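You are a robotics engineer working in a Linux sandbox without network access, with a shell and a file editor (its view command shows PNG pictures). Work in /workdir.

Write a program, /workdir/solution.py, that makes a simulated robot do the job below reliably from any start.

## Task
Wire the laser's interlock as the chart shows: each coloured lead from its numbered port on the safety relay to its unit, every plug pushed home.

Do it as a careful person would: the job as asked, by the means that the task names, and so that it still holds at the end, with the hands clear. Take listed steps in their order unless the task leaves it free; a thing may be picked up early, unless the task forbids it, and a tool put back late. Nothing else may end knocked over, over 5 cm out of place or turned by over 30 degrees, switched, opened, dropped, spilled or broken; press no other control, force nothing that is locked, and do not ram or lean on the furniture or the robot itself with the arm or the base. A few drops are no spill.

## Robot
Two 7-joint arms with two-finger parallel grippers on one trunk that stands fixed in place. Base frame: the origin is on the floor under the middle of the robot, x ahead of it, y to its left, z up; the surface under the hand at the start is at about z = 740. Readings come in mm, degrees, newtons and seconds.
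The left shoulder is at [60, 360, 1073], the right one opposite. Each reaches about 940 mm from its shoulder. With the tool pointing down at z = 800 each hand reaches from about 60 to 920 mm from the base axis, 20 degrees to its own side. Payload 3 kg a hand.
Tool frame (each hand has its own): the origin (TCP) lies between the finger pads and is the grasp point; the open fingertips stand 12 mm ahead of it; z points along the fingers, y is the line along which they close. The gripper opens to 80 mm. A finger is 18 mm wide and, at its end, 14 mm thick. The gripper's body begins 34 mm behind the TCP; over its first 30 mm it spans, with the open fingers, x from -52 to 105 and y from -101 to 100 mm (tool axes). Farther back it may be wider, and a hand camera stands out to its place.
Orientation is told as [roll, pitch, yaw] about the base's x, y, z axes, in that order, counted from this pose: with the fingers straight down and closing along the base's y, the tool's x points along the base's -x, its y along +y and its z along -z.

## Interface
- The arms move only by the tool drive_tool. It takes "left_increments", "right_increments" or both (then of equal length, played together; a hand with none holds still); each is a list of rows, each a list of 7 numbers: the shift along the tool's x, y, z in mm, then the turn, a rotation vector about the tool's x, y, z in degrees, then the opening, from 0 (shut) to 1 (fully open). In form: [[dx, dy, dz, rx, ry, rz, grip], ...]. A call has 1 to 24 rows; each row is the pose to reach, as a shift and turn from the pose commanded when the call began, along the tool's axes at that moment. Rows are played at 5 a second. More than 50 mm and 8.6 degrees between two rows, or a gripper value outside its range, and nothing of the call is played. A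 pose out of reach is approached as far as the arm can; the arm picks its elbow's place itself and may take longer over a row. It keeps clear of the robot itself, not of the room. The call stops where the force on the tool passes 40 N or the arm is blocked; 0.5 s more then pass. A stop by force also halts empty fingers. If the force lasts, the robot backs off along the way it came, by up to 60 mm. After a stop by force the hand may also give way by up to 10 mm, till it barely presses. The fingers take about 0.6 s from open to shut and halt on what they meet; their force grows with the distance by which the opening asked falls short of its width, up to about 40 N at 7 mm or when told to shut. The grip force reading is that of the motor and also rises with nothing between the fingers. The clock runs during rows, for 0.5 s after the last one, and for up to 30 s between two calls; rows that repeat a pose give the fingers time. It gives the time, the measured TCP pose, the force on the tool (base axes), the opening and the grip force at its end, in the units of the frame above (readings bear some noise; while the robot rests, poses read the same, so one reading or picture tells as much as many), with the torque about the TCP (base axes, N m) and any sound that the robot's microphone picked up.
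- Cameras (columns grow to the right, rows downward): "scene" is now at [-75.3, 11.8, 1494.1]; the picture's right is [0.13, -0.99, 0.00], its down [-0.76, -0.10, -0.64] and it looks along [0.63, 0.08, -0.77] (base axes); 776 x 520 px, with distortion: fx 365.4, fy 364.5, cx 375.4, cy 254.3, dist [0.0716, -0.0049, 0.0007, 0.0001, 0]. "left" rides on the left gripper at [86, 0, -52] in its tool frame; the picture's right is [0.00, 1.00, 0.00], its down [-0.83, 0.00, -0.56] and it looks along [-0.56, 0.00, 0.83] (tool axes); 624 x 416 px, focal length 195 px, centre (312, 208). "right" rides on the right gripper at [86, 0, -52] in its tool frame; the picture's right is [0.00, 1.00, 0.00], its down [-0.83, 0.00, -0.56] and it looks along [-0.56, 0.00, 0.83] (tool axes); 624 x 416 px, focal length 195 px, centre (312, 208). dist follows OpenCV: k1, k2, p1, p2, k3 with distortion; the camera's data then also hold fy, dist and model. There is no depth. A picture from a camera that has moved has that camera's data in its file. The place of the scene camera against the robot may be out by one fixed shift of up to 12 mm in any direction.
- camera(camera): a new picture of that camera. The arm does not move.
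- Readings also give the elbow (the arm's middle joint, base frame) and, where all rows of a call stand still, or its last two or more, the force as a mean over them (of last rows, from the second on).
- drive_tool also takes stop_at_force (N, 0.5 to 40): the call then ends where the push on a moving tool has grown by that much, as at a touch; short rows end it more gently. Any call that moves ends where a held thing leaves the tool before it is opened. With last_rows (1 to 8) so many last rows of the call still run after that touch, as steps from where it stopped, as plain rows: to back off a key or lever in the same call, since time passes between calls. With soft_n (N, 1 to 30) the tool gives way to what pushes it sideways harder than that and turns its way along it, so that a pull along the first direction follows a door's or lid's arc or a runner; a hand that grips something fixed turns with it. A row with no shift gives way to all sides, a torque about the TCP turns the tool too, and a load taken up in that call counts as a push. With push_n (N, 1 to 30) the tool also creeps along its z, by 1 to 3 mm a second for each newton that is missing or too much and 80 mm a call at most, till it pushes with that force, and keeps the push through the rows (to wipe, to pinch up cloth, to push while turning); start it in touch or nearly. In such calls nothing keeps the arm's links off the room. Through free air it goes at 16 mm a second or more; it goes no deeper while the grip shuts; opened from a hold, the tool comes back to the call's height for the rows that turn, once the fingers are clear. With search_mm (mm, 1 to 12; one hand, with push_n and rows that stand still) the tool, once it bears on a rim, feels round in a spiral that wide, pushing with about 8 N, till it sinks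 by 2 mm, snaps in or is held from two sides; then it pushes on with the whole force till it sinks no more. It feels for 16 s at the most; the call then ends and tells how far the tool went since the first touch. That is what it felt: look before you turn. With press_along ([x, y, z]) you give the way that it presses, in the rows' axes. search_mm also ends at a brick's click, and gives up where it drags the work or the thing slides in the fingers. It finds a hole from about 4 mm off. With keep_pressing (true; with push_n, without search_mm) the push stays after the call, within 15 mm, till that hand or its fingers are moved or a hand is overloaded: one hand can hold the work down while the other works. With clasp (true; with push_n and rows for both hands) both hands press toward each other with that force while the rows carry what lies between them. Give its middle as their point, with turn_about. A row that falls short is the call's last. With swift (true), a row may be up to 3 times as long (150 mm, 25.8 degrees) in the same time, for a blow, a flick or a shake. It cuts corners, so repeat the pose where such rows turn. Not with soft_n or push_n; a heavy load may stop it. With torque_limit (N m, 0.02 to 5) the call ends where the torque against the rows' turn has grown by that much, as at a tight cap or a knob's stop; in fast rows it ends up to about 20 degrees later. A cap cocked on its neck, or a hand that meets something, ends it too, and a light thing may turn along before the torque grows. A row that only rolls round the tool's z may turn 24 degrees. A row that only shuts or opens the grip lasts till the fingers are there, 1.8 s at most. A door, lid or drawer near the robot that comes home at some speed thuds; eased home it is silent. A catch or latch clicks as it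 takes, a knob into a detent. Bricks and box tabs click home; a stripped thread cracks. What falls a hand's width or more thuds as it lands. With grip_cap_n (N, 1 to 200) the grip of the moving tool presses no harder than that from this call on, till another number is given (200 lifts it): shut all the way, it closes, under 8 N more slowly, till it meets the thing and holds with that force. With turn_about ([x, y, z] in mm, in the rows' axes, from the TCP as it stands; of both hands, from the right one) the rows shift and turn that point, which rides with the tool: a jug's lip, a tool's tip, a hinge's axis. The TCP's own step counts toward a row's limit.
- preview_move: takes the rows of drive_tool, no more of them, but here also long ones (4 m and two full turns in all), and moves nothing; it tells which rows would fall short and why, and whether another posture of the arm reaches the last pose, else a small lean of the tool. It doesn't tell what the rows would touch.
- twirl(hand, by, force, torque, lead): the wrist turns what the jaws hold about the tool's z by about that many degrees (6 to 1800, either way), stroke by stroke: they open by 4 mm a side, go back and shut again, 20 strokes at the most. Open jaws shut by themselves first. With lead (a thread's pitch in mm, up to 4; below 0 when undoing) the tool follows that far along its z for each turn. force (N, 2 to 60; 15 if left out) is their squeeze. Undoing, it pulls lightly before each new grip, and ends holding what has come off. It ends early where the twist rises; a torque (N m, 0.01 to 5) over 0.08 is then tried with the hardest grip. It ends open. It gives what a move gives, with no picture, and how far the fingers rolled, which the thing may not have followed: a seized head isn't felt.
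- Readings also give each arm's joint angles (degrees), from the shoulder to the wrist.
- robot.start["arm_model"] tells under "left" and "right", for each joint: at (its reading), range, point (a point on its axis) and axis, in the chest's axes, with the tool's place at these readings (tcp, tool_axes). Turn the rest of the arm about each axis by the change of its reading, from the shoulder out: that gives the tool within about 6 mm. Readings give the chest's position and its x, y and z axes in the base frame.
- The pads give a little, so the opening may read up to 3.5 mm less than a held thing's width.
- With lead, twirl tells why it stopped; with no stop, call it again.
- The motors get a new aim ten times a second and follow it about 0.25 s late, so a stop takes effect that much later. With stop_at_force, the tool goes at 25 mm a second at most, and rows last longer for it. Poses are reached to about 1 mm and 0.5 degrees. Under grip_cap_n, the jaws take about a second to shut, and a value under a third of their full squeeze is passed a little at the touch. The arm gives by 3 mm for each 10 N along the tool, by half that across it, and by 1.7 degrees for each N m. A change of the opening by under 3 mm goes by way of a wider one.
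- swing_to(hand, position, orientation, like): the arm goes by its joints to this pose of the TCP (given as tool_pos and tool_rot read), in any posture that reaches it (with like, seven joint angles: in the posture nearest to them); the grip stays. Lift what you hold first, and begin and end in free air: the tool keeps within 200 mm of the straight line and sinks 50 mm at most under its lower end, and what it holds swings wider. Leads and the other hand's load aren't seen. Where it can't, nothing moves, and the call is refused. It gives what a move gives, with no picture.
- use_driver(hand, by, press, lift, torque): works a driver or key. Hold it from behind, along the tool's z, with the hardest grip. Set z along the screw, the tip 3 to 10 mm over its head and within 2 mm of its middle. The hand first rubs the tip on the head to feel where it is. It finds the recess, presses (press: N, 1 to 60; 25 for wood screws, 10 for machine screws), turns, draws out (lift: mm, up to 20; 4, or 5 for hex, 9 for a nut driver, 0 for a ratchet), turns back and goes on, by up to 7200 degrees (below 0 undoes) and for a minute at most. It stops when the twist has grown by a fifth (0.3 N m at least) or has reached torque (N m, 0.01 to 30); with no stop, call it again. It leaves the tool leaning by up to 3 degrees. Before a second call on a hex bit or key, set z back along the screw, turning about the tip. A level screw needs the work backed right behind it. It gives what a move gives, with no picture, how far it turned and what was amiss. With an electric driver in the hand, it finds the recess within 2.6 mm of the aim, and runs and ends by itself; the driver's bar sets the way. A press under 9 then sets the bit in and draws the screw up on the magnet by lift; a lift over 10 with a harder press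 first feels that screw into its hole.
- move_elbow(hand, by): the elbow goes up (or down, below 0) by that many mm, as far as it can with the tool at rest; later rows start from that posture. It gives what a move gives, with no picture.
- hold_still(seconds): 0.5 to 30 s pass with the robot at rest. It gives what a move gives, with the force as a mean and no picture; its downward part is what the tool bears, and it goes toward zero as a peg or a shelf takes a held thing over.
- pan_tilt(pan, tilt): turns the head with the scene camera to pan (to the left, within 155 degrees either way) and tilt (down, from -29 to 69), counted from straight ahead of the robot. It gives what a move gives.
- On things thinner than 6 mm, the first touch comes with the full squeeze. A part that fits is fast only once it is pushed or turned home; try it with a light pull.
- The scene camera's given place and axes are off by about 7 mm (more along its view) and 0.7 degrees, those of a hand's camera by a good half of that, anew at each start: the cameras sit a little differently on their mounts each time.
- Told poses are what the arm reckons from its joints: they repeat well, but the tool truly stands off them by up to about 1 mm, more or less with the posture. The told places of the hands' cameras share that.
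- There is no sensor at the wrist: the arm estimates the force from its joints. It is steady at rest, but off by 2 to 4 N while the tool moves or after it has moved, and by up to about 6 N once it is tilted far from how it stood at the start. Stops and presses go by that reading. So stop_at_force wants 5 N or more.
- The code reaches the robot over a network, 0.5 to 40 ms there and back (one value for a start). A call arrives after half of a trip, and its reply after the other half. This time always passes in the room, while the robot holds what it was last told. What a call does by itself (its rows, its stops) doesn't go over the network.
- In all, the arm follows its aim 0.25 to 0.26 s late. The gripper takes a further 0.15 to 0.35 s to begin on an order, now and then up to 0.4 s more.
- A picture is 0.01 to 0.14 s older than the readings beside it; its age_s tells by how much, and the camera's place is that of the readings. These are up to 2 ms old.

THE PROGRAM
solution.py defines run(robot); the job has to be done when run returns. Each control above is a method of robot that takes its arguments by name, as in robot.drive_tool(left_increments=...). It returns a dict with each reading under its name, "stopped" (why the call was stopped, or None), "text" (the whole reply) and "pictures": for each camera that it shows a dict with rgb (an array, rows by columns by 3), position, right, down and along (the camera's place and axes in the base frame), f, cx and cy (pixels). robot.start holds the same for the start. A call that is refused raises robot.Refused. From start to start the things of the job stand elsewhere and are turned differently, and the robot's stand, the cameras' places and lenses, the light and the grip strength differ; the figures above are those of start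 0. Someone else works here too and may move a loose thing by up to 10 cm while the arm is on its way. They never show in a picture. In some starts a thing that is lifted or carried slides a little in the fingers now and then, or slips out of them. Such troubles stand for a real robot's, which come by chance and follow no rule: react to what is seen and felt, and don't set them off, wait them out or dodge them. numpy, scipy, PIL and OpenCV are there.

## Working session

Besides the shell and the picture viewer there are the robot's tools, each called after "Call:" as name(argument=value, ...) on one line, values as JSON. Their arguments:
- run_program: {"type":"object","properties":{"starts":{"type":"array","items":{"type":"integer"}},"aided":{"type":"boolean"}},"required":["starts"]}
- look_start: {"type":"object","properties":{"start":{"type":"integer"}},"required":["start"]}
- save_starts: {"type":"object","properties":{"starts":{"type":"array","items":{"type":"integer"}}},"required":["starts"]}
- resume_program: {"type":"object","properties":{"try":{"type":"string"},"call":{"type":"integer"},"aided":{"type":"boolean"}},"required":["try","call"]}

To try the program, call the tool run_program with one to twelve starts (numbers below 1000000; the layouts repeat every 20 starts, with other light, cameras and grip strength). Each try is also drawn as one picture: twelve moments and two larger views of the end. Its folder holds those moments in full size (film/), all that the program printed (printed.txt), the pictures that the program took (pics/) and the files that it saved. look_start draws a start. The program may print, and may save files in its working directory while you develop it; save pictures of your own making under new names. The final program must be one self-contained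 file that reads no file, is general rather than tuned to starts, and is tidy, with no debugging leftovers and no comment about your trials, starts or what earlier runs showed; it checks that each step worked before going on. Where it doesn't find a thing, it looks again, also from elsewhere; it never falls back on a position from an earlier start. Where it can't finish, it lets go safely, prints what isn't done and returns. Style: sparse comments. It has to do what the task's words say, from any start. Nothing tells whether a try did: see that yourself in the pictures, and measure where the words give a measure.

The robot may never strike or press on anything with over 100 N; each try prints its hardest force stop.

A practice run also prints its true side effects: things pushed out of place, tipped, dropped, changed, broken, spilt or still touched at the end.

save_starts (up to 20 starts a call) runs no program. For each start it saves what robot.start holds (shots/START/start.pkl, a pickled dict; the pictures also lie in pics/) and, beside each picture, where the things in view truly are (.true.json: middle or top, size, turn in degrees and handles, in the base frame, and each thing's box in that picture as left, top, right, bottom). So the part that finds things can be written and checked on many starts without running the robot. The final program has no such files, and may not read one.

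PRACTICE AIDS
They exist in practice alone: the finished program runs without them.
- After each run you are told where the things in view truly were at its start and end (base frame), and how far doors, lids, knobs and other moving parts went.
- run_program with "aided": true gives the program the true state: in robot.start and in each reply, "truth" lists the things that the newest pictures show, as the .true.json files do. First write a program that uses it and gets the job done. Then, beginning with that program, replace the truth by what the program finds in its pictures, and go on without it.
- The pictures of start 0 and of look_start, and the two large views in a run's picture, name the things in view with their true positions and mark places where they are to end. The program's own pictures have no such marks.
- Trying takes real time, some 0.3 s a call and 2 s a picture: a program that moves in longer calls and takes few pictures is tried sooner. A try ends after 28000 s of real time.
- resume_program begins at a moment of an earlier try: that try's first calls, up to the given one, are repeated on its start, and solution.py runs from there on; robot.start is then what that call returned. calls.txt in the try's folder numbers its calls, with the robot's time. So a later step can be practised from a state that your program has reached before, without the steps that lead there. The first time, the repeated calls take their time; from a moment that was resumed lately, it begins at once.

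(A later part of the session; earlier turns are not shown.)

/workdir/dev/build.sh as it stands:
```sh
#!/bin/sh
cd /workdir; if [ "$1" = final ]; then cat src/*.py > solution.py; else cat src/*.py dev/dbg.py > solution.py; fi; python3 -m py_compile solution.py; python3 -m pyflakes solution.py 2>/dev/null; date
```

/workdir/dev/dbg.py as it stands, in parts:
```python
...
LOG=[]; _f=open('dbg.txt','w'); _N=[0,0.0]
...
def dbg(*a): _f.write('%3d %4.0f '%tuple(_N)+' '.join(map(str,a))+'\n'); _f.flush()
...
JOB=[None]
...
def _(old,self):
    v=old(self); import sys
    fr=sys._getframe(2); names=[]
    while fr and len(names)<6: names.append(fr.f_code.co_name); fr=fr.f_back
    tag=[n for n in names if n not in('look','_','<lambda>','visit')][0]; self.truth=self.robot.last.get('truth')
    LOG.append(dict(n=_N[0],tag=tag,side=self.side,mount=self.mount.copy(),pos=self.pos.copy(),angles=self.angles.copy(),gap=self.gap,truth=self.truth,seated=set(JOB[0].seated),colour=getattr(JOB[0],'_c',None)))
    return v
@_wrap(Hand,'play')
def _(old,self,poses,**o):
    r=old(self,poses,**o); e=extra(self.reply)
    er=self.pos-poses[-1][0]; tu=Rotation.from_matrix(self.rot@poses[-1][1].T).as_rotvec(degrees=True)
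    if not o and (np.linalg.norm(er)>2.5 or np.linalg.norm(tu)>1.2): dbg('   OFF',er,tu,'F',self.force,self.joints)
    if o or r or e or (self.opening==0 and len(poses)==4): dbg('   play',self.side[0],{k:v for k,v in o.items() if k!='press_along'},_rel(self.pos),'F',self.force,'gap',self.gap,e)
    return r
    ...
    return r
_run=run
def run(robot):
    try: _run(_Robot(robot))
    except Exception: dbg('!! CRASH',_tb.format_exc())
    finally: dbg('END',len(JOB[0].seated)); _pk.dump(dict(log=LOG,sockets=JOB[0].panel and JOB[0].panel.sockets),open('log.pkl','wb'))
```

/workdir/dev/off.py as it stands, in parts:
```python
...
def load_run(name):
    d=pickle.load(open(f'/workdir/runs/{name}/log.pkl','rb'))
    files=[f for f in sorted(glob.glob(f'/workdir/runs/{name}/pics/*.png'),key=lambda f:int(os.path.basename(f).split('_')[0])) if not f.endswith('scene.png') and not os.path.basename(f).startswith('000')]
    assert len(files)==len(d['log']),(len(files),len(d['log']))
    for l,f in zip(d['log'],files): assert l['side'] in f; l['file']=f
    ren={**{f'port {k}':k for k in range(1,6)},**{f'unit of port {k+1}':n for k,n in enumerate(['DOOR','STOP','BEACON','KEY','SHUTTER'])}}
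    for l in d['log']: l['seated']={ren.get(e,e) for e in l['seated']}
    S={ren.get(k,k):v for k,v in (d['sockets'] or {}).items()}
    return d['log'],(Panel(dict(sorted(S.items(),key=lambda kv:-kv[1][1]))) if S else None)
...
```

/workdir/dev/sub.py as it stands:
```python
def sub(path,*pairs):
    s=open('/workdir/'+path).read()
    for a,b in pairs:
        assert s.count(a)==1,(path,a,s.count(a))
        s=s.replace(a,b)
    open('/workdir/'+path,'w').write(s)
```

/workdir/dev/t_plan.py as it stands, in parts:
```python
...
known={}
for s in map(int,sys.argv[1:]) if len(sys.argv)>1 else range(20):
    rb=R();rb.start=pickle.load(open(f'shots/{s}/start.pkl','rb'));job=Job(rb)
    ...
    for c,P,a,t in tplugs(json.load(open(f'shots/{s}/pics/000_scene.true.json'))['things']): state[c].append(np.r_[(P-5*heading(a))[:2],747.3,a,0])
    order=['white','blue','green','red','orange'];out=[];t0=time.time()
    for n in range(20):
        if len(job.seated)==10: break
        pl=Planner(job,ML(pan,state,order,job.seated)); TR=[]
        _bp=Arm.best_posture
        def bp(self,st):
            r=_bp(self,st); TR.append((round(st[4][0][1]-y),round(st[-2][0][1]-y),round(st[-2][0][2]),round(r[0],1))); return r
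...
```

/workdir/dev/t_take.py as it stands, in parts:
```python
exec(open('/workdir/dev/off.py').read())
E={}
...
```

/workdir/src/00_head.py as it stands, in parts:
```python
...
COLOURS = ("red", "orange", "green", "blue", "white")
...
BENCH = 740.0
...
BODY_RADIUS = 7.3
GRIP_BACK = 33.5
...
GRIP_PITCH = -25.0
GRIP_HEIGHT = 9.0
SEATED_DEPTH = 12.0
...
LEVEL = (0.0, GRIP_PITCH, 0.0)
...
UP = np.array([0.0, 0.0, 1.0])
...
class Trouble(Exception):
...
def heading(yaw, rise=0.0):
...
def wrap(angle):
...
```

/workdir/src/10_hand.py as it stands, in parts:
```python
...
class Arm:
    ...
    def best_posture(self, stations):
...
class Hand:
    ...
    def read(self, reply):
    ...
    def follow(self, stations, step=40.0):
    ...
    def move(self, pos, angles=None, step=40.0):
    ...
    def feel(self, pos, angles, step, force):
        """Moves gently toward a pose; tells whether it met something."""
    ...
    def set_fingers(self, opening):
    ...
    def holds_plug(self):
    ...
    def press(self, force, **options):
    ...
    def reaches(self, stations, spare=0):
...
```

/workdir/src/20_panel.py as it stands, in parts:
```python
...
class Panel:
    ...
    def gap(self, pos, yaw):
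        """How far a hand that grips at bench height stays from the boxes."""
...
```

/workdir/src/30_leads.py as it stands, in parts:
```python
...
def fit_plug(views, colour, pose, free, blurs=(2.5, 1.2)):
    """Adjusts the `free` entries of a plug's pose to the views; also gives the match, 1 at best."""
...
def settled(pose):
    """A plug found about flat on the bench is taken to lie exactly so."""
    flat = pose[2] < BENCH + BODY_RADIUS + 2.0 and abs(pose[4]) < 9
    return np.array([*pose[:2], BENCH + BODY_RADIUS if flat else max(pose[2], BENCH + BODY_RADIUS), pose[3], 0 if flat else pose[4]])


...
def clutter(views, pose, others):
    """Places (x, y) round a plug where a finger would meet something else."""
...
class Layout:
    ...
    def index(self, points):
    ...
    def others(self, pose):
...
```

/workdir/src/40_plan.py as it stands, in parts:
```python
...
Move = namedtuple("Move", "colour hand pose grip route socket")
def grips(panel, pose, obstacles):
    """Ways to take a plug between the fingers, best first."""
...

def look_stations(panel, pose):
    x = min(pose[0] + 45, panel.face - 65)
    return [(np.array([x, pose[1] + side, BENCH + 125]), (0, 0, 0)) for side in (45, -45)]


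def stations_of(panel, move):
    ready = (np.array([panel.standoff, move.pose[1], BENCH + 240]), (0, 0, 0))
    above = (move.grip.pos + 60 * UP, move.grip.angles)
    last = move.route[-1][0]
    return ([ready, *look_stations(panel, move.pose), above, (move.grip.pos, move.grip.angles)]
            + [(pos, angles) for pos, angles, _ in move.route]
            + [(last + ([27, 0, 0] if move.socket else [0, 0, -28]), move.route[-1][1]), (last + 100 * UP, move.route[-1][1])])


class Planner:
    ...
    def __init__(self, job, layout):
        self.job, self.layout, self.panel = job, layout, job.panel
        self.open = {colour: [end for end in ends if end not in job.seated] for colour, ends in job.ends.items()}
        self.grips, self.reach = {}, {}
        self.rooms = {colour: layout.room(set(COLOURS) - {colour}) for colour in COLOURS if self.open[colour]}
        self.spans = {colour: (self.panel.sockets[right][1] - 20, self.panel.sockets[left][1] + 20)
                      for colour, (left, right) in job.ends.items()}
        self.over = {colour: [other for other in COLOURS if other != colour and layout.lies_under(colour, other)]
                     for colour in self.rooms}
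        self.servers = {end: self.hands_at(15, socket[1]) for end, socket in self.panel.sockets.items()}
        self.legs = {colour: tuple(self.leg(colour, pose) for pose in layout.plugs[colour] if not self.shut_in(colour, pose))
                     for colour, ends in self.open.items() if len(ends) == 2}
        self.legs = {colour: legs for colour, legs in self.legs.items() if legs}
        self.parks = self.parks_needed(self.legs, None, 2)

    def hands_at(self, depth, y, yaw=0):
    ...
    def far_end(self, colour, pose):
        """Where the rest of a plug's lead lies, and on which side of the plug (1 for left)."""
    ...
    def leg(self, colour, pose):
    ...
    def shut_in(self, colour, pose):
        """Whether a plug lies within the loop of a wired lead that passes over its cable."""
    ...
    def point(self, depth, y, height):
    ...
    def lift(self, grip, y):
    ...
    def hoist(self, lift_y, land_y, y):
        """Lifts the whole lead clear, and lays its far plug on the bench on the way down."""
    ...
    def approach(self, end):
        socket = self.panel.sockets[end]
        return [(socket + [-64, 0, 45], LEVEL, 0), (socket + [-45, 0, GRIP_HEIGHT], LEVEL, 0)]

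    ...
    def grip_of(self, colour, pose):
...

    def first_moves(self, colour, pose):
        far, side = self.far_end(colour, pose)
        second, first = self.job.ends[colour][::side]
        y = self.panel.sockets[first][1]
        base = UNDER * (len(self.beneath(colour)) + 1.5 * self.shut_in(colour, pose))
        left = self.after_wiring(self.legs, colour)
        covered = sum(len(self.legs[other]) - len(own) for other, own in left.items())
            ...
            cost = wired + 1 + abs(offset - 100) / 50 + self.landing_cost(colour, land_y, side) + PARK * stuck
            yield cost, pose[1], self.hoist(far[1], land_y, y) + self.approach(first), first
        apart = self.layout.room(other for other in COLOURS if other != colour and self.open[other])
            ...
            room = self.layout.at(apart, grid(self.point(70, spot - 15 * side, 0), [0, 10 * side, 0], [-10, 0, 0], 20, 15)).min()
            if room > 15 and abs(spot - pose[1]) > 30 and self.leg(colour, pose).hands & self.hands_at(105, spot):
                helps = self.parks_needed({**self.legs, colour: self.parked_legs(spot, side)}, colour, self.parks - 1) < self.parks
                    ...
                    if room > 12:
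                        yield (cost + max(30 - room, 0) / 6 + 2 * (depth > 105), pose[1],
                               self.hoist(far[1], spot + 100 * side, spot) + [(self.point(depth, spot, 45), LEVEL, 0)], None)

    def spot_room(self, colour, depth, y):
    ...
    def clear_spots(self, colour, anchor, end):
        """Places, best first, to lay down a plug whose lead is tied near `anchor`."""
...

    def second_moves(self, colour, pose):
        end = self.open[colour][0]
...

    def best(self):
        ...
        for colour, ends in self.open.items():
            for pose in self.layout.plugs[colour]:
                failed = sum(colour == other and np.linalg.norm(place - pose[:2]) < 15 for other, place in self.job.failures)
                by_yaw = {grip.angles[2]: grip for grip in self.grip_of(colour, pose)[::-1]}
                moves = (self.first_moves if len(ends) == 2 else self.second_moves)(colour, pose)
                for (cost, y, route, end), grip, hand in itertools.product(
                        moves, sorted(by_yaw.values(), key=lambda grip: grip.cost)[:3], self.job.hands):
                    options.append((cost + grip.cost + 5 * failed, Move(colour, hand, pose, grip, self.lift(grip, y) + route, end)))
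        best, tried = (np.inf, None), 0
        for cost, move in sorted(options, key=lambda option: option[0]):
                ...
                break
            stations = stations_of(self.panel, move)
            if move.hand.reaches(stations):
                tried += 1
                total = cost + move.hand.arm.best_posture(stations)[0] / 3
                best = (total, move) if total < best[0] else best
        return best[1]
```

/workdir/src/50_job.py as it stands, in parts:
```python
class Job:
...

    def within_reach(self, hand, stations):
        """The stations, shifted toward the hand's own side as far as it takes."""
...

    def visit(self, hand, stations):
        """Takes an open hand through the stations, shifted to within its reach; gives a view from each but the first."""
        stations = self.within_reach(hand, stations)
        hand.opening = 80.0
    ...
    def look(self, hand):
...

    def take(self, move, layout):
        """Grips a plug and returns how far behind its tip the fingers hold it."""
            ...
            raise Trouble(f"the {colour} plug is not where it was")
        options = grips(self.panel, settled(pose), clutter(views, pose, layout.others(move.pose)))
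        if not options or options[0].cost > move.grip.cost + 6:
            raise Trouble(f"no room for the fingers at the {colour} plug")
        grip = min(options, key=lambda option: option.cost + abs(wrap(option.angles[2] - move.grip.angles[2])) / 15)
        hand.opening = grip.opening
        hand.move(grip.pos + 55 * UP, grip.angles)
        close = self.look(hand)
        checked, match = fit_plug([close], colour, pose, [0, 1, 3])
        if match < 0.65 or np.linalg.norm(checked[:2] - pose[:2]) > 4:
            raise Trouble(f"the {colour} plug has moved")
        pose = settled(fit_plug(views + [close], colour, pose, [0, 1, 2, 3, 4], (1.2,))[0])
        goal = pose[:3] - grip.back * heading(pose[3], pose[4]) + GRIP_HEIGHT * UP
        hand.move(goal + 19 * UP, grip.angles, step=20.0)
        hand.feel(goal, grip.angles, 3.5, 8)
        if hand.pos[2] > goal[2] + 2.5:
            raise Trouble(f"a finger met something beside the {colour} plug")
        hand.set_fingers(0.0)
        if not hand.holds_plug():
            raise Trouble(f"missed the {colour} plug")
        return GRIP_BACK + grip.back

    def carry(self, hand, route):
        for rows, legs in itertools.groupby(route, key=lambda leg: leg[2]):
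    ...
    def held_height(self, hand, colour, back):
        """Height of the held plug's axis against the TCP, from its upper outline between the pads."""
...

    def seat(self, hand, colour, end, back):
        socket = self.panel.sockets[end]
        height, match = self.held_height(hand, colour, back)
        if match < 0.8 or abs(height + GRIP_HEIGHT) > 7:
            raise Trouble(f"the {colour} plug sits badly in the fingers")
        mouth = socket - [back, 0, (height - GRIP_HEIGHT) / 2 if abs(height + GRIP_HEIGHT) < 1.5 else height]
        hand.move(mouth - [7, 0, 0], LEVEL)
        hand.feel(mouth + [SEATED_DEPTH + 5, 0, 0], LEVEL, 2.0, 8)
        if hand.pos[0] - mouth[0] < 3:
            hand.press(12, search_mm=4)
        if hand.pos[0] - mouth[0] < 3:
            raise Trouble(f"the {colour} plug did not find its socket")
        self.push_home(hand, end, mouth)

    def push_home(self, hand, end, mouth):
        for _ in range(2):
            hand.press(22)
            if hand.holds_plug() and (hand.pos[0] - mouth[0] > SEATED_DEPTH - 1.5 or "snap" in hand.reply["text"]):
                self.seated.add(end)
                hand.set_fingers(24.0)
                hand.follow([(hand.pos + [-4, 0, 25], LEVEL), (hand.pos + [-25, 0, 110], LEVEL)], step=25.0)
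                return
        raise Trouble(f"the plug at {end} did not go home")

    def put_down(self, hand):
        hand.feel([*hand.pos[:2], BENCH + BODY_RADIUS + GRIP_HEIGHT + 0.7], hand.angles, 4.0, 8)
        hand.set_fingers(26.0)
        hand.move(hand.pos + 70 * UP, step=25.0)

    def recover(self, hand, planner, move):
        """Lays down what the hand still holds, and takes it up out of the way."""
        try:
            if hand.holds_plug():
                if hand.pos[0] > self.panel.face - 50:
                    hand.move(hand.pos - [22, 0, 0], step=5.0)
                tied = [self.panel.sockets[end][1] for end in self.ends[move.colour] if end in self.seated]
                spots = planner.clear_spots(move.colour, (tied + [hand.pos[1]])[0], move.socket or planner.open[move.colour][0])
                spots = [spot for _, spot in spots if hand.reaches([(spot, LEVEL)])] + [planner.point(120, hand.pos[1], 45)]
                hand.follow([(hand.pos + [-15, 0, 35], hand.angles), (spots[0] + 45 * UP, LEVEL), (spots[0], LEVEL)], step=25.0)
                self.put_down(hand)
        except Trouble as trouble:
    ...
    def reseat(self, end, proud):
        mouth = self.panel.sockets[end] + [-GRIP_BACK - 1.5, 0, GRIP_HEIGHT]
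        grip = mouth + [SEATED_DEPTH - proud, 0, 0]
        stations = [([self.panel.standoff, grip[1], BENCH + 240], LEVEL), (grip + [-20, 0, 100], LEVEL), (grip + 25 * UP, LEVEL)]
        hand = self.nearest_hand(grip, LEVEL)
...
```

```bash
cd /workdir && python3 - <<'E'
exec(open('dev/sub.py').read())
sub('src/30_leads.py',
('''    """A plug found about flat on the bench is taken to lie exactly so."""
    flat = pose[2] < BENCH + BODY_RADIUS + 2.0 and abs(pose[4]) < 9
    return np.array([*pose[:2], BENCH + BODY_RADIUS if flat else max(pose[2], BENCH + BODY_RADIUS), pose[3], 0 if flat else pose[4]])
''','''    """A fitted pose made to rest on the bench: exactly flat where it is nearly so."""
    raised = max(pose[2] - BENCH - BODY_RADIUS, 0)
    rise = max(pose[4], -3 * raised - 3)
    flat = raised < 2.6 and abs(rise) < 5.5
    return np.array([*pose[:2], BENCH + BODY_RADIUS + (0 if flat else raised), pose[3], 0 if flat else rise])
'''))
s=open('src/50_job.py').read()
a=s.index("    def within_reach"); b=s.index("    def visit")
s=s[:a]+s[b:]
s=s.replace("self.within_reach(hand, stations)","hand.within_reach(stations)")
a=s.index("        options = grips("); b=s.index("        hand.move(goal + 19")
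s=s[:a]+'''        options = grips(self.panel, settled(pose), clutter(views, pose, layout.others(move.pose)))
        options = [grip for grip in options if hand.reaches([(grip.pos, grip.angles)])]
        if not options or (options[0].cost > move.grip.cost + 6 and not self.failed(colour, pose)):
            raise Trouble(f"no room for the fingers at the {colour} plug")
        grip = min(options, key=lambda option: option.cost + abs(wrap(option.angles[2] - move.grip.angles[2])) / 15)
        hand.opening = grip.opening
        hand.move(grip.pos + 55 * UP, grip.angles)
        checked, match = fit_plug(views + [self.look(hand)], colour, settled(pose), [0, 1, 2, 3, 4])
        if match < 0.72 or np.linalg.norm(checked[:2] - pose[:2]) > 7:
            raise Trouble(f"the {colour} plug has moved")
        pose = settled(checked)
        goal = pose[:3] - grip.back * heading(pose[3], pose[4]) + GRIP_HEIGHT * UP
        droop = np.clip(-pose[4], 0, min(self.panel.gap(goal, grip.angles[2]) - 3, 14))
        angles = (0, GRIP_PITCH + max(droop, 0), grip.angles[2])
'''+s[b:]
s=s.replace("""        hand.move(goal + 19 * UP, grip.angles, step=20.0)
        hand.feel(goal, grip.angles, 3.5, 8)
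        if hand.pos[2] > goal[2] + 2.5:""","""        hand.move(goal + 19 * UP, angles, step=20.0)
        hand.feel(goal, angles, 3.5, 8)
        if hand.pos[2] > goal[2] + 4:""")
a=s.index("    def seat("); b=s.index("    def put_down")
s=s[:a]+'''    def seat(self, hand, colour, end, back):
        socket = self.panel.sockets[end]
        height, match = self.held_height(hand, colour, back)
        if match < 0.75 or abs(height + GRIP_HEIGHT) > 7:
            raise Trouble(f"the {colour} plug sits badly in the fingers")
        mouth = socket - [back, 0, (height - GRIP_HEIGHT) / 2 if abs(height + GRIP_HEIGHT) < 1.5 else height]
        for attempt, nudge in enumerate((0, 0, 4, -4)):
            hand.move(mouth + [-11, 0, nudge], LEVEL, step=20.0)
            hand.snapped = False
            hand.feel(mouth + [SEATED_DEPTH + 5, 0, nudge], LEVEL, 2.0, 8)
            touch = hand.pos[0]
            if attempt or touch < mouth[0] + 2:
                hand.press(12, search_mm=4)
            reached = self.push(hand)
            if not hand.holds_plug():
                raise Trouble(f"the {colour} plug slipped out of the fingers")
            if hand.snapped or reached[0] > max(touch + 3, mouth[0] + 7):
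                if not hand.snapped:
                    self.straighten(hand, [reached[0] - 2, reached[1], socket[2] + GRIP_HEIGHT])
                return self.release(hand, end)
            hand.move(hand.pos - [12, 0, 0], step=4.0)
        raise Trouble(f"the {colour} plug did not go into the {end}")

    def push(self, hand):
        """Pushes the held plug as far as it goes and eases off; returns how far the hand got."""
        hand.press(22)
        reached = hand.pos
        hand.press(5)
        return reached

    def straighten(self, hand, grip):
        """Lets a plug that jams in its socket right itself, grips it anew and pushes again."""
        hand.set_fingers(23.0)
        hand.move(grip, LEVEL)
        hand.set_fingers(0.0)
        if not hand.holds_plug():
            raise Trouble("the plug fell out of its socket")
        self.push(hand)

    def release(self, hand, end):
        hand.set_fingers(24.0)
        self.seated.add(end)
        hand.follow([(hand.pos + [-4, 0, 25], LEVEL), (hand.pos + [-25, 0, 110], LEVEL)], step=25.0)

'''+s[b:]
s=s.replace("""        hand.set_fingers(0.0)
        self.push_home(hand, end, mouth)
""","""        hand.set_fingers(0.0)
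        if not hand.holds_plug():
            raise Trouble(f"missed the plug at the {end}")
        self.push(hand)
        self.release(hand, end)
""").replace("""        mouth = self.panel.sockets[end] + [-GRIP_BACK - 1.5, 0, GRIP_HEIGHT]
        grip = mouth + [SEATED_DEPTH - proud, 0, 0]
""","""        grip = self.panel.sockets[end] + [SEATED_DEPTH - GRIP_BACK - 1.5 - proud, 0, GRIP_HEIGHT]
""")
s=s.replace("""                spots = planner.clear_spots(move.colour, (tied + [hand.pos[1]])[0], move.socket or planner.open[move.colour][0])
""","""                spots = planner.clear_spots(move.colour, tied[0], move.socket or planner.open[move.colour][0]) if tied \\
                    else planner.near_spots(move.colour, hand.pos[1])
""").replace("""                if hand.pos[0] > self.panel.face - 50:
                    hand.move(hand.pos - [22, 0, 0], step=5.0)
""","""                if hand.pos[0] > self.panel.face - 55:
                    hand.move([self.panel.face - 60, *hand.pos[1:]], step=8.0)
""")
s=s.replace('''    def take(self''','''    def failed(self, colour, pose):
        return sum(colour == other and np.linalg.norm(place - pose[:2]) < 15 for other, place in self.failures)

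    def take(self''')
open('src/50_job.py','w').write(s)
sub('src/40_plan.py',
('''def look_stations(panel, pose):
    x = min(pose[0] + 45, panel.face - 65)
    return [(np.array([x, pose[1] + side, BENCH + 125]), (0, 0, 0)) for side in (45, -45)]


def stations_of(panel, move):
    ready = (np.array([panel.standoff, move.pose[1], BENCH + 240]), (0, 0, 0))
''','''def stations_of(panel, move):
    """The way of a move: ready, two looks, over the plug, the grip, the route, and off again."""
    x = min(move.pose[0] + 45, panel.face - 65)
    looks = move.hand.within_reach([(np.array([x, move.pose[1] + side, BENCH + 125]), (0, 0, 0)) for side in (45, -45)])
    ready = (np.array([panel.standoff, looks[0][0][1] - 45, BENCH + 240]), (0, 0, 0))
'''),
("[ready, *look_stations(panel, move.pose), above","[ready, *looks, above"),
("(socket + [-64, 0, 45], LEVEL, 0), (socket + [-45, 0, GRIP_HEIGHT], LEVEL, 0)","(socket + [-72, 0, 45], LEVEL, 0), (socket + [-56, 0, GRIP_HEIGHT], LEVEL, 0)"),
("    def first_moves(self, colour, pose):\n        far, side = self.far_end(colour, pose)\n","    def first_moves(self, hand, colour, pose):\n        far, side = self.far_end(colour, pose)\n        lift_y = hand.within_reach([(self.point(95, far[1], 440), LEVEL)])[0][0][1]\n"),
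("self.shut_in(colour, pose))\n        left =","self.shut_in(colour, pose)) + abs(lift_y - far[1]) / 80\n        left ="),
("self.hoist(far[1], land_y, y)","self.hoist(lift_y, land_y, y)"),
("self.hoist(far[1], spot + 100","self.hoist(lift_y, spot + 100"),
("self.leg(colour, pose).hands & self.hands_at(105, spot):","hand in self.hands_at(105, spot):"),
('''    def second_moves(self, colour, pose):''','''    def near_spots(self, colour, y):
        spots = [(max(30 - self.spot_room(colour, depth, y + aside), 0) / 6 + (depth + abs(aside)) / 40, depth, y + aside)
                 for depth, aside in itertools.product((105, 125, 145), range(-40, 41, 20))]
        return [(cost, self.point(depth, y, 45)) for cost, depth, y in sorted(spots)]

    def second_moves(self, colour, pose):'''),
('''            for pose in self.layout.plugs[colour]:
                failed = sum(colour == other and np.linalg.norm(place - pose[:2]) < 15 for other, place in self.job.failures)
                by_yaw = {grip.angles[2]: grip for grip in self.grip_of(colour, pose)[::-1]}
                moves = (self.first_moves if len(ends) == 2 else self.second_moves)(colour, pose)
                for (cost, y, route, end), grip, hand in itertools.product(
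                        moves, sorted(by_yaw.values(), key=lambda grip: grip.cost)[:3], self.job.hands):
                    options.append((cost + grip.cost + 5 * failed, Move(colour, hand, pose, grip, self.lift(grip, y) + route, end)))
''','''            for pose, hand in itertools.product(self.layout.plugs[colour], self.job.hands):
                by_yaw = {grip.angles[2]: grip for grip in self.grip_of(colour, pose)[::-1] if hand.reaches([(grip.pos, grip.angles)])}
                if not by_yaw:
                    continue
                moves = self.first_moves(hand, colour, pose) if len(ends) == 2 else self.second_moves(colour, pose)
                for (cost, y, route, end), grip in itertools.product(moves, sorted(by_yaw.values(), key=lambda grip: grip.cost)[:3]):
                    options.append((cost + grip.cost + 5 * self.job.failed(colour, pose),
                                    Move(colour, hand, pose, grip, self.lift(grip, y) + route, end)))
'''),
('''            stations = stations_of(self.panel, move)
            if move.hand.reaches(stations):
                tried += 1
                total = cost + move.hand.arm.best_posture(stations)[0] / 3
''','''            if move.hand.reaches(leg[:2] for leg in move.route[::-1]) and move.hand.reaches(stations_of(self.panel, move)):
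                tried += 1
                total = cost + move.hand.arm.best_posture(stations_of(self.panel, move))[0] / 3
'''))
s=open('dev/t_plan.py').read()
s=s.replace("for s in map(int,sys.argv[1:]) if len(sys.argv)>1 else range(20):","rng=np.random.default_rng(int(os.environ.get('SEED',0)))\nfor s in map(int,sys.argv[1:]) if len(sys.argv)>1 else range(20):")
s=s.replace("order=['white','blue','green','red','orange'];","order=['white','blue','green','red','orange']\n    if os.environ.get('SEED'):\n        rng.shuffle(order)\n        for c in COLOURS:\n            d=np.r_[rng.uniform(-15,15),rng.uniform(-40,40),0,0,0]; state[c]=[p+d for p in state[c]]\n    ")
open('dev/t_plan.py','w').write(s)
E
(SEED=1 timeout 550 python3 dev/t_plan.py > tmp/l1.txt 2>&1 &); timeout 550 python3 dev/t_plan.py; sleep 15; echo; cat tmp/l1.txt
```

```text
0 645 145 Rb^(-507) Lg^1 Lg-DO Lo^3 Lo-BE Lr-ST Rr-2 Lw^KE Lw-4 Rb^SH Rb-5 6s
1 745 145 Lb^(433) Lr^ST Lr-2 Lg^1 Lg-DO Lo^3 Lo-BE Lb^5 Rb-SH Rw^4!3 Lw-KE 4s
2 595 145 Lr-2 Lr-ST Rg^(-707) Rb^SH Rb-5 Rg^DO Rg-1 Lo^3 Lo-BE Rw^4 Lw-KE 6s
3 695 95 Lr^(513) Rg^(-707) Lb^5 Rb-SH Rg^DO Rg-1 Rw^4 Lw-KE Lo^3 Lo-BE Lr^2 Lr-ST 5s
4 745 -5 Rg^(-667) Rb^5 Rb-SH Lr-ST Lr-2 Rg^DO Rg-1 Lo^3 Ro-BE Rw^4 Rw-KE 4s
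5 695 -5 Lo^(193) Lg^(433) Lr^ST Lr-2 Rb^SH Rb-5 Lg^1 Lg-DO Lo^3 Ro-BE Rw^4 Rw-KE 5s
6 695 45 Lg^(353) Lb^5 Rb-SH Lg^DO Rg-1 Lo^3 Lo-BE Lr^ST Lr-2 Rw^4 Rw-KE 5s
7 795 145 Lo^(253) Lr-ST Lr-2 Rg^(-427) Lw^KE Lw-4 Rb^SH Rb-5 Rg^DO Lg-1 Lo^3 Ro-BE 4s
8 695 45 Lr-ST Lr-2 Rb^(-547) Rg^1 Lg-DO Lo^3 Lo-BE Rb^5 Rb-SH Rw^4 Rw-KE 4s
9 745 -5 Rg^(-447) Rw^KE Lw-4 Rb^SH Rb-5 Rg^1 Lg-DO Lo^3 Ro-BE Lr^2!4 Lr-ST 5s
10 695 95 Lg^(433) Lr^ST Lr-2 Rb^SH Rb-5 Lg^DO Rg-1 Lo^3 Lo-BE Rw^4 Lw-KE 4s
11 695 45 Lr-ST Lr-2 Rb^(-527) Lg-1 Lg-DO Lo^3 Lo-BE Rb^5 Rb-SH Rw^4 Rw-KE 4s
12 645 145 Rg^(-547) Lb^5 Lb-SH Lr-ST Rr-2 Rg^DO Rg-1 Lo^3 Lo-BE Lw^KE Lw-4 5s
13 645 95 Lb^(413) Lg^1 Lg-DO Lo^3 Lo-BE Lr^ST Lr-2 Lb^5 Lb-SH Rw^4 Lw-KE 4s
14 645 145 Rg^(-427) Lr^ST Lr-2 Lw^KE Lw-4 Rb^SH Rb-5 Rg^1 Lg-DO Lo^3 Lo-BE 5s
15 695 145 Rg^(-427) Lr^ST Lr-2 Lw^KE Lw-4 Rb^SH Rb-5 Lo^3 Lo-BE Rg^DO Rg-1 5s
16 795 95 Rw^(-267) Lr-ST Lr-2 Rb^SH Rb-5 Lg-DO Lg-1 Lo^3 Ro-BE Rw^4 Lw-KE 3s
17 645 195 Rg^(-647) Lr^ST Lr-2 Rw^4 Lw-KE Lb^SH Rb-5 Lo^3 Lo-BE Rg^DO Lg-1 5s
18 695 95 Lo^(193) Lg^(433) Lr^ST Lr-2 Rb^SH Rb-5 Lg^DO Rg-1 Lo^3 Lo-BE Rw^4 Lw-KE 4s
19 645 145 Rg^(-547) Lb^SH Rb-5 Lr^2 Lr-ST!3 Rg^DO Rg-1 Lo^3 Lo-BE Lw^4 Lw-KE!3 6s

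0 645 145 Rb^(-707) Lr-ST Rr-2 Lg^1 Lg-DO Lo^3 Lo-BE Rb^SH Rb-5 Rw^4 Lw-KE 6s
1 745 145 Lr^2 Lr-ST Lg^DO Lg-1 Lo^3 Lo-BE Lb^5!5 Rb-SH STUCK 7s
2 595 145 Lg^(453) Lb^5 Lb-SH Lr^2 Lr-ST Lg^DO Rg-1 Lo^3 Lo-BE Lw^4 Lw-KE 7s
3 695 95 Lr^(433) Rg^(-547) Lb^5 Rb-SH Rg^DO Rg-1 Lo^3 Lo-BE Lr^2 Lr-ST Rw^4 Lw-KE 5s
4 745 -5 Lr-ST Lr-2 Rg^(-547) Rb^SH Rb-5 Rg^DO Rg-1 Lo^3 Ro-BE Rw^4 Rw-KE 4s
5 695 -5 Lo^(333) Lr^ST Lr-2 Rb^SH Rb-5 Lg-DO Rg-1 Lo^3 Ro-BE Rw^4 Rw-KE 4s
6 695 45 Lg^(393) Lb^5 Rb-SH Lg^DO Rg-1 Lo^3 Lo-BE Lr^ST Lr-2 Rw^4 Rw-KE 4s
7 795 145 Lo^(253) Lr-2 Lr-ST Rg^(-407) Lw^KE Lw-4 Rb^SH Rb-5 Rg^DO Lg-1 Lo^3 Ro-BE 4s
8 695 45 Lr-ST Lr-2 Rw^KE Lw-4 Rg^(-427) Rb^SH Rb-5 Rg^DO Rg-1 Lo^3 Lo-BE 5s
9 745 -5 Rw^(-267) Lr^(493) Rg^(-507) Rb^SH Rb-5 Rg^DO Rg-1 Lo^3 Ro-BE Lr^ST Lr-2 Rw^4 Rw-KE 6s
10 695 95 Lr^ST Lr-2 Rw^4 Lw-KE Lg^DO Rg-1 Lo^3 Lo-BE Rb^SH Rb-5 5s
11 695 45 Lr-ST Lr-2 Lg^(433) Rb^SH Rb-5 Lg^DO Rg-1 Lo^3 Lo-BE Rw^4 Rw-KE 4s
12 645 145 Lr-ST Rr-2 Rb^(-667) Rg^DO Rg-1 Lo^3 Lo-BE Rb^SH Rb-5 Lw^KE Lw-4 5s
13 645 95 Lb^(393) Lg^DO Rg-1 Lb^5 Lb-SH Lr^(513)!3 Lo^3 Lo-BE Lr^ST Lr-2 Rw^4 Lw-KE 5s
14 645 145 Lr^ST Lr-2 Rb^(-587) Lw^KE Lw-4 Rg^1 Lg-DO Rb^SH Rb-5 Lo^3 Lo-BE 5s
15 695 145 Rb^(-427) Lr^ST Lr-2 Lg^1 Lg-DO Lo^3 Lo-BE Rb^5 Lb-SH!3 Rw^4 Lw-KE 5s
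16 795 95 Rw^(-287) Lb^5 Rb-SH Lg-DO Lg-1 Lr^ST Lr-2 Lo^3 Ro-BE Rw^4 Lw-KE 3s
17 645 195 Rb^(-447) Lr^ST Lr-2 Rw^4 Lw-KE Rg-DO Lg-1 Lo^3 Lo-BE Rb^5 Lb-SH 4s
18 695 95 Lo^(373) Rg^(-547) Lr^ST Lr-2 Rb^SH Rb-5 Rg^DO Rg-1 Lo^3 Lo-BE Rw^4 Lw-KE 4s
19 645 145 Rg^(-547) Rr^2 Lr-ST Lb^SH Rb-5 Rg^DO Rg-1 Lo^3 Lo-BE Lw^4 Lw-KE 6s
```

```bash
cd /workdir && python3 - <<'E'
exec(open('dev/sub.py').read())
sub('dev/dbg.py',
("self.truth=self.robot.last.get('truth')\n","self.truth=self.robot.last.get('truth')\n    if len(LOG)%5==0: _save()\n"),
("    finally: dbg('END',len(JOB[0].seated)); _pk.dump(dict(log=LOG,sockets=JOB[0].panel and JOB[0].panel.sockets),open('log.pkl','wb'))",
 "    finally:\n        import resource; dbg('END',len(JOB[0].seated),'MB',resource.getrusage(resource.RUSAGE_SELF).ru_maxrss//1024); _save()"),
("_run=run\n","def _save(): _pk.dump(dict(log=LOG,sockets=JOB[0].panel and JOB[0].panel.sockets),open('log.pkl','wb'))\n_run=run\n"),
("or (self.opening==0 and len(poses)==4)","or (self.opening in(0,24) and len(poses)==4 and poses[0] is poses[1])"))
sub('dev/off.py',("    assert len(files)==len(d['log']),(len(files),len(d['log']))\n","    assert len(files)>=len(d['log']),(len(files),len(d['log']))\n"))
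E
dev/build.sh; (for i in $(seq 1 200); do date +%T; free -m | sed -n 2p; sleep 30; done > tmp/mem.txt 2>&1 &) 
```

```text
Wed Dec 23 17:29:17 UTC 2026
```

Call:
run_program(starts=[1,6,7,12,17,18], aided=true)

```text
start 1: the program ran to its end; ended at 861 s after 558 calls; force stops 0; side effects: il blue lead a on the floor; il blue lead b on the floor; picture: runs/013_start1/film.png
truly, at the start (base frame, mm): green lead middle [512.0, -9.0, 744.0]; green plug middle [635.0, -20.0, 748.0], turned -122.0 degrees; green plug middle [581.0, -118.0, 747.0], turned -123.0 degrees; red lead middle [529.0, 112.0, 746.0]; red plug middle [573.0, 224.0, 747.0], turned -56.0 degrees; red plug middle [676.0, 115.0, 747.0], turned -70.0 degrees; orange lead middle [520.0, 394.0, 743.0]; orange plug middle [603.0, 492.0, 747.0], turned -68.0 degrees; orange plug middle [648.0, 380.0, 747.0], turned -68.0 degrees; white lead middle [627.0, -273.0, 743.0]; white plug middle [712.0, -176.0, 747.0], turned -69.0 degrees; white plug middle [754.0, -289.0, 747.0], turned -69.0 degrees; blue lead middle [532.0, 106.0, 744.0]; blue plug middle [657.0, 162.0, 747.0], turned -89.0 degrees; blue plug middle [633.0, 46.0, 747.0], turned -89.0 degrees
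truly, at the end (base frame, mm): green lead middle [660.0, 80.0, 782.0]; green plug middle [729.0, 219.0, 780.0], turned 90.0 degrees; green plug middle [729.0, -24.0, 780.0], turned 89.0 degrees; red lead middle [631.0, 296.0, 758.0]; red plug middle [729.0, 410.0, 780.0], turned -90.0 degrees; red plug middle [729.0, 182.0, 780.0], turned -90.0 degrees; orange lead middle [639.0, 11.0, 757.0]; orange plug middle [729.0, 144.0, 780.0], turned -88.0 degrees; orange plug middle [729.0, -120.0, 780.0], turned -90.0 degrees; white lead middle [627.0, 212.0, 760.0]; white plug middle [729.0, 315.0, 780.0], turned -90.0 degrees; white plug middle [729.0, 108.0, 780.0], turned -90.0 degrees; blue plug middle [482.0, 980.0, 8.0], turned 108.0 degrees
Not done: blue plug to port 5, blue plug to unit of port 5

start 6: the program ran to its end; ended at 701 s after 450 calls; force stops 1, the hardest at 40 N; side effects: none; picture: runs/013_start6/film.png
truly, at the start (base frame, mm): green lead middle [421.0, -53.0, 742.0]; green plug middle [541.0, -9.0, 747.0], turned -98.0 degrees; green plug middle [525.0, -128.0, 747.0], turned -98.0 degrees; red lead middle [523.0, 169.0, 743.0]; red plug middle [636.0, 229.0, 747.0], turned -90.0 degrees; red plug middle [636.0, 109.0, 747.0], turned -90.0 degrees; orange lead middle [477.0, 269.0, 745.0]; orange plug middle [603.0, 298.0, 747.0], turned -104.0 degrees; orange plug middle [571.0, 181.0, 747.0], turned -106.0 degrees; white lead middle [454.0, -372.0, 743.0]; white plug middle [549.0, -287.0, 747.0], turned -76.0 degrees; white plug middle [578.0, -403.0, 747.0], turned -76.0 degrees; blue lead middle [507.0, -8.0, 744.0]; blue plug middle [617.0, 58.0, 747.0], turned -87.0 degrees; blue plug middle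 [623.0, -62.0, 747.0], turned -87.0 degrees
truly, at the end (base frame, mm): green lead middle [584.0, -3.0, 758.0]; green plug middle [679.0, 119.0, 780.0], turned -90.0 degrees; green plug middle [679.0, -125.0, 780.0], turned -90.0 degrees; red lead middle [627.0, 205.0, 833.0]; red plug middle [678.0, 311.0, 779.0], turned -91.0 degrees; red plug middle [679.0, 82.0, 780.0], turned -90.0 degrees; orange lead middle [588.0, -87.0, 761.0]; orange plug middle [679.0, 45.0, 780.0], turned -90.0 degrees; orange plug middle [679.0, -220.0, 779.0], turned -90.0 degrees; white lead middle [577.0, 112.0, 759.0]; white plug middle [679.0, 216.0, 780.0], turned -91.0 degrees; white plug middle [679.0, 8.0, 779.0], turned -90.0 degrees; blue lead middle [598.0, -172.0, 758.0]; blue plug middle [679.0, -29.0, 780.0], turned -90.0 degrees; blue plug middle [679.0, -315.0, 779.0], turned -90.0 degrees
the right hand did not get through: it fell short
the right hand did not get through: stopped in row 2 (right hand): the force on the tool passed its limit at 40 N (the readings are from after the stop); the commanded pose is now the measured one
All leads are wired as the chart shows.

start 7: the program ran to its end; ended at 726 s after 466 calls; force stops 0; side effects: none; picture: runs/013_start7/film.png
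truly, at the start (base frame, mm): green lead middle [599.0, -100.0, 745.0]; green plug middle [692.0, -15.0, 747.0], turned -75.0 degrees; green plug middle [725.0, -130.0, 747.0], turned -77.0 degrees; red lead middle [567.0, 225.0, 743.0]; red plug middle [654.0, 321.0, 747.0], turned -73.0 degrees; red plug middle [692.0, 205.0, 747.0], turned -69.0 degrees; orange lead middle [515.0, 352.0, 742.0]; orange plug middle [649.0, 386.0, 747.0], turned -102.0 degrees; orange plug middle [593.0, 245.0, 748.0], turned -117.0 degrees; white lead middle [595.0, -146.0, 743.0]; white plug middle [695.0, -67.0, 747.0], turned -79.0 degrees; white plug middle [718.0, -185.0, 747.0], turned -79.0 degrees; blue lead middle [600.0, 79.0, 743.0]; blue plug middle [708.0, 148.0, 747.0], turned -85.0 degrees; blue plug middle [718.0, 28.0, 747.0], turned -85.0 degrees
truly, at the end (base frame, mm): green lead middle [683.0, 96.0, 760.0]; green plug middle [779.0, 219.0, 780.0], turned -90.0 degrees; green plug middle [779.0, -25.0, 780.0], turned -90.0 degrees; red lead middle [681.0, 296.0, 759.0]; red plug middle [779.0, 410.0, 780.0], turned -90.0 degrees; red plug middle [779.0, 182.0, 780.0], turned -90.0 degrees; orange lead middle [688.0, 15.0, 761.0]; orange plug middle [779.0, 145.0, 780.0], turned -90.0 degrees; orange plug middle [779.0, -119.0, 779.0], turned -90.0 degrees; white lead middle [677.0, 212.0, 758.0]; white plug middle [779.0, 315.0, 780.0], turned -90.0 degrees; white plug middle [779.0, 108.0, 780.0], turned -90.0 degrees; blue lead middle [697.0, -72.0, 759.0]; blue plug middle [779.0, 71.0, 780.0], turned -90.0 degrees; blue plug middle [780.0, -215.0, 780.0], turned -90.0 degrees
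All leads are wired as the chart shows.

start 12: the program ran to its end; ended at 696 s after 446 calls; force stops 0; side effects: none; picture: runs/013_start12/film.png
truly, at the start (base frame, mm): green lead middle [401.0, -89.0, 743.0]; green plug middle [495.0, -3.0, 747.0], turned -76.0 degrees; green plug middle [525.0, -119.0, 747.0], turned -76.0 degrees; red lead middle [438.0, 251.0, 743.0]; red plug middle [540.0, 328.0, 747.0], turned -81.0 degrees; red plug middle [559.0, 210.0, 747.0], turned -81.0 degrees; orange lead middle [463.0, 447.0, 743.0]; orange plug middle [559.0, 532.0, 747.0], turned -76.0 degrees; orange plug middle [588.0, 416.0, 747.0], turned -76.0 degrees; white lead middle [395.0, -247.0, 743.0]; white plug middle [509.0, -188.0, 747.0], turned -91.0 degrees; white plug middle [507.0, -308.0, 747.0], turned -91.0 degrees; blue lead middle [444.0, 95.0, 743.0]; blue plug middle [552.0, 164.0, 747.0], turned -85.0 degrees; blue plug middle [562.0, 44.0, 747.0], turned -85.0 degrees; wiring chart middle [926.0, 39.0, 873.0], turned -86.0 degrees
truly, at the end (base frame, mm): green lead middle [533.0, 96.0, 761.0]; green plug middle [629.0, 219.0, 780.0], turned -89.0 degrees; green plug middle [629.0, -25.0, 780.0], turned -90.0 degrees; red lead middle [531.0, 295.0, 759.0]; red plug middle [629.0, 410.0, 780.0], turned -90.0 degrees; red plug middle [629.0, 182.0, 780.0], turned -90.0 degrees; orange lead middle [539.0, 14.0, 761.0]; orange plug middle [629.0, 145.0, 780.0], turned -90.0 degrees; orange plug middle [629.0, -120.0, 780.0], turned -90.0 degrees; white lead middle [527.0, 212.0, 758.0]; white plug middle [629.0, 315.0, 780.0], turned -90.0 degrees; white plug middle [629.0, 108.0, 780.0], turned -90.0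 degrees; blue lead middle [547.0, -72.0, 760.0]; blue plug middle [629.0, 71.0, 780.0], turned -90.0 degrees; blue plug middle [630.0, -215.0, 780.0], turned -90.0 degrees
the left hand did not get through: it fell short
the left hand did not get through: it fell short
the left hand did not get through: it fell short
All leads are wired as the chart shows.

start 17: the program ran to its end; ended at 694 s after 440 calls; force stops 0; side effects: none; picture: runs/013_start17/film.png
truly, at the start (base frame, mm): green lead middle [431.0, 82.0, 743.0]; green plug middle [541.0, 149.0, 747.0], turned -85.0 degrees; green plug middle [547.0, 29.0, 747.0], turned -87.0 degrees; red lead middle [467.0, 304.0, 743.0]; red plug middle [580.0, 365.0, 747.0], turned -90.0 degrees; red plug middle [581.0, 245.0, 747.0], turned -90.0 degrees; orange lead middle [417.0, 465.0, 743.0]; orange plug middle [505.0, 558.0, 747.0], turned -71.0 degrees; orange plug middle [544.0, 445.0, 747.0], turned -71.0 degrees; white lead middle [449.0, -151.0, 743.0]; white plug middle [519.0, -44.0, 747.0], turned -61.0 degrees; white plug middle [577.0, -149.0, 747.0], turned -61.0 degrees; blue lead middle [447.0, 129.0, 744.0]; blue plug middle [557.0, 187.0, 747.0], turned -88.0 degrees; blue plug middle [564.0, 76.0, 747.0], turned -89.0 degrees
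truly, at the end (base frame, mm): green lead middle [534.0, 149.0, 759.0]; green plug middle [629.0, 269.0, 780.0], turned -90.0 degrees; green plug middle [629.0, 25.0, 780.0], turned -90.0 degrees; red lead middle [531.0, 345.0, 757.0]; red plug middle [629.0, 460.0, 780.0], turned -90.0 degrees; red plug middle [629.0, 232.0, 780.0], turned -90.0 degrees; orange lead middle [538.0, 64.0, 762.0]; orange plug middle [629.0, 195.0, 780.0], turned -90.0 degrees; orange plug middle [629.0, -70.0, 780.0], turned -90.0 degrees; white lead middle [527.0, 258.0, 759.0]; white plug middle [629.0, 365.0, 780.0], turned -90.0 degrees; white plug middle [629.0, 158.0, 780.0], turned -90.0 degrees; blue lead middle [546.0, -22.0, 761.0]; blue plug middle [629.0, 121.0, 780.0], turned -90.0 degrees; blue plug middle [629.0, -165.0, 780.0], turned -90.0 degrees
All leads are wired as the chart shows.

start 18: the program ran to its end; ended at 790 s after 486 calls; force stops 0; side effects: none; picture: runs/013_start18/film.png
truly, at the start (base frame, mm): green lead middle [515.0, -61.0, 743.0]; green plug middle [643.0, -57.0, 747.0], turned -116.0 degrees; green plug middle [590.0, -165.0, 747.0], turned -116.0 degrees; red lead middle [469.0, 154.0, 745.0]; red plug middle [593.0, 183.0, 747.0], turned -104.0 degrees; red plug middle [564.0, 67.0, 747.0], turned -106.0 degrees; orange lead middle [530.0, 292.0, 743.0]; orange plug middle [646.0, 347.0, 747.0], turned -93.0 degrees; orange plug middle [640.0, 227.0, 747.0], turned -93.0 degrees; white lead middle [543.0, -358.0, 743.0]; white plug middle [633.0, -267.0, 747.0], turned -73.0 degrees; white plug middle [668.0, -382.0, 747.0], turned -73.0 degrees; blue lead middle [521.0, 82.0, 743.0]; blue plug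 middle [643.0, 121.0, 747.0], turned -100.0 degrees; blue plug middle [622.0, 3.0, 747.0], turned -100.0 degrees
truly, at the end (base frame, mm): green lead middle [584.0, 49.0, 758.0]; green plug middle [679.0, 169.0, 780.0], turned -90.0 degrees; green plug middle [679.0, -75.0, 780.0], turned -90.0 degrees; red lead middle [581.0, 246.0, 758.0]; red plug middle [679.0, 360.0, 780.0], turned -90.0 degrees; red plug middle [679.0, 132.0, 780.0], turned -90.0 degrees; orange lead middle [589.0, -37.0, 760.0]; orange plug middle [679.0, 95.0, 780.0], turned -90.0 degrees; orange plug middle [680.0, -170.0, 780.0], turned -90.0 degrees; white lead middle [576.0, 160.0, 758.0]; white plug middle [678.0, 265.0, 779.0], turned -90.0 degrees; white plug middle [679.0, 58.0, 780.0], turned -90.0 degrees; blue lead middle [597.0, -121.0, 760.0]; blue plug middle [679.0, 21.0, 780.0], turned -90.0 degrees; blue plug middle [679.0, -264.0, 780.0], turned -91.0 degrees
All leads are wired as the chart shows.
```

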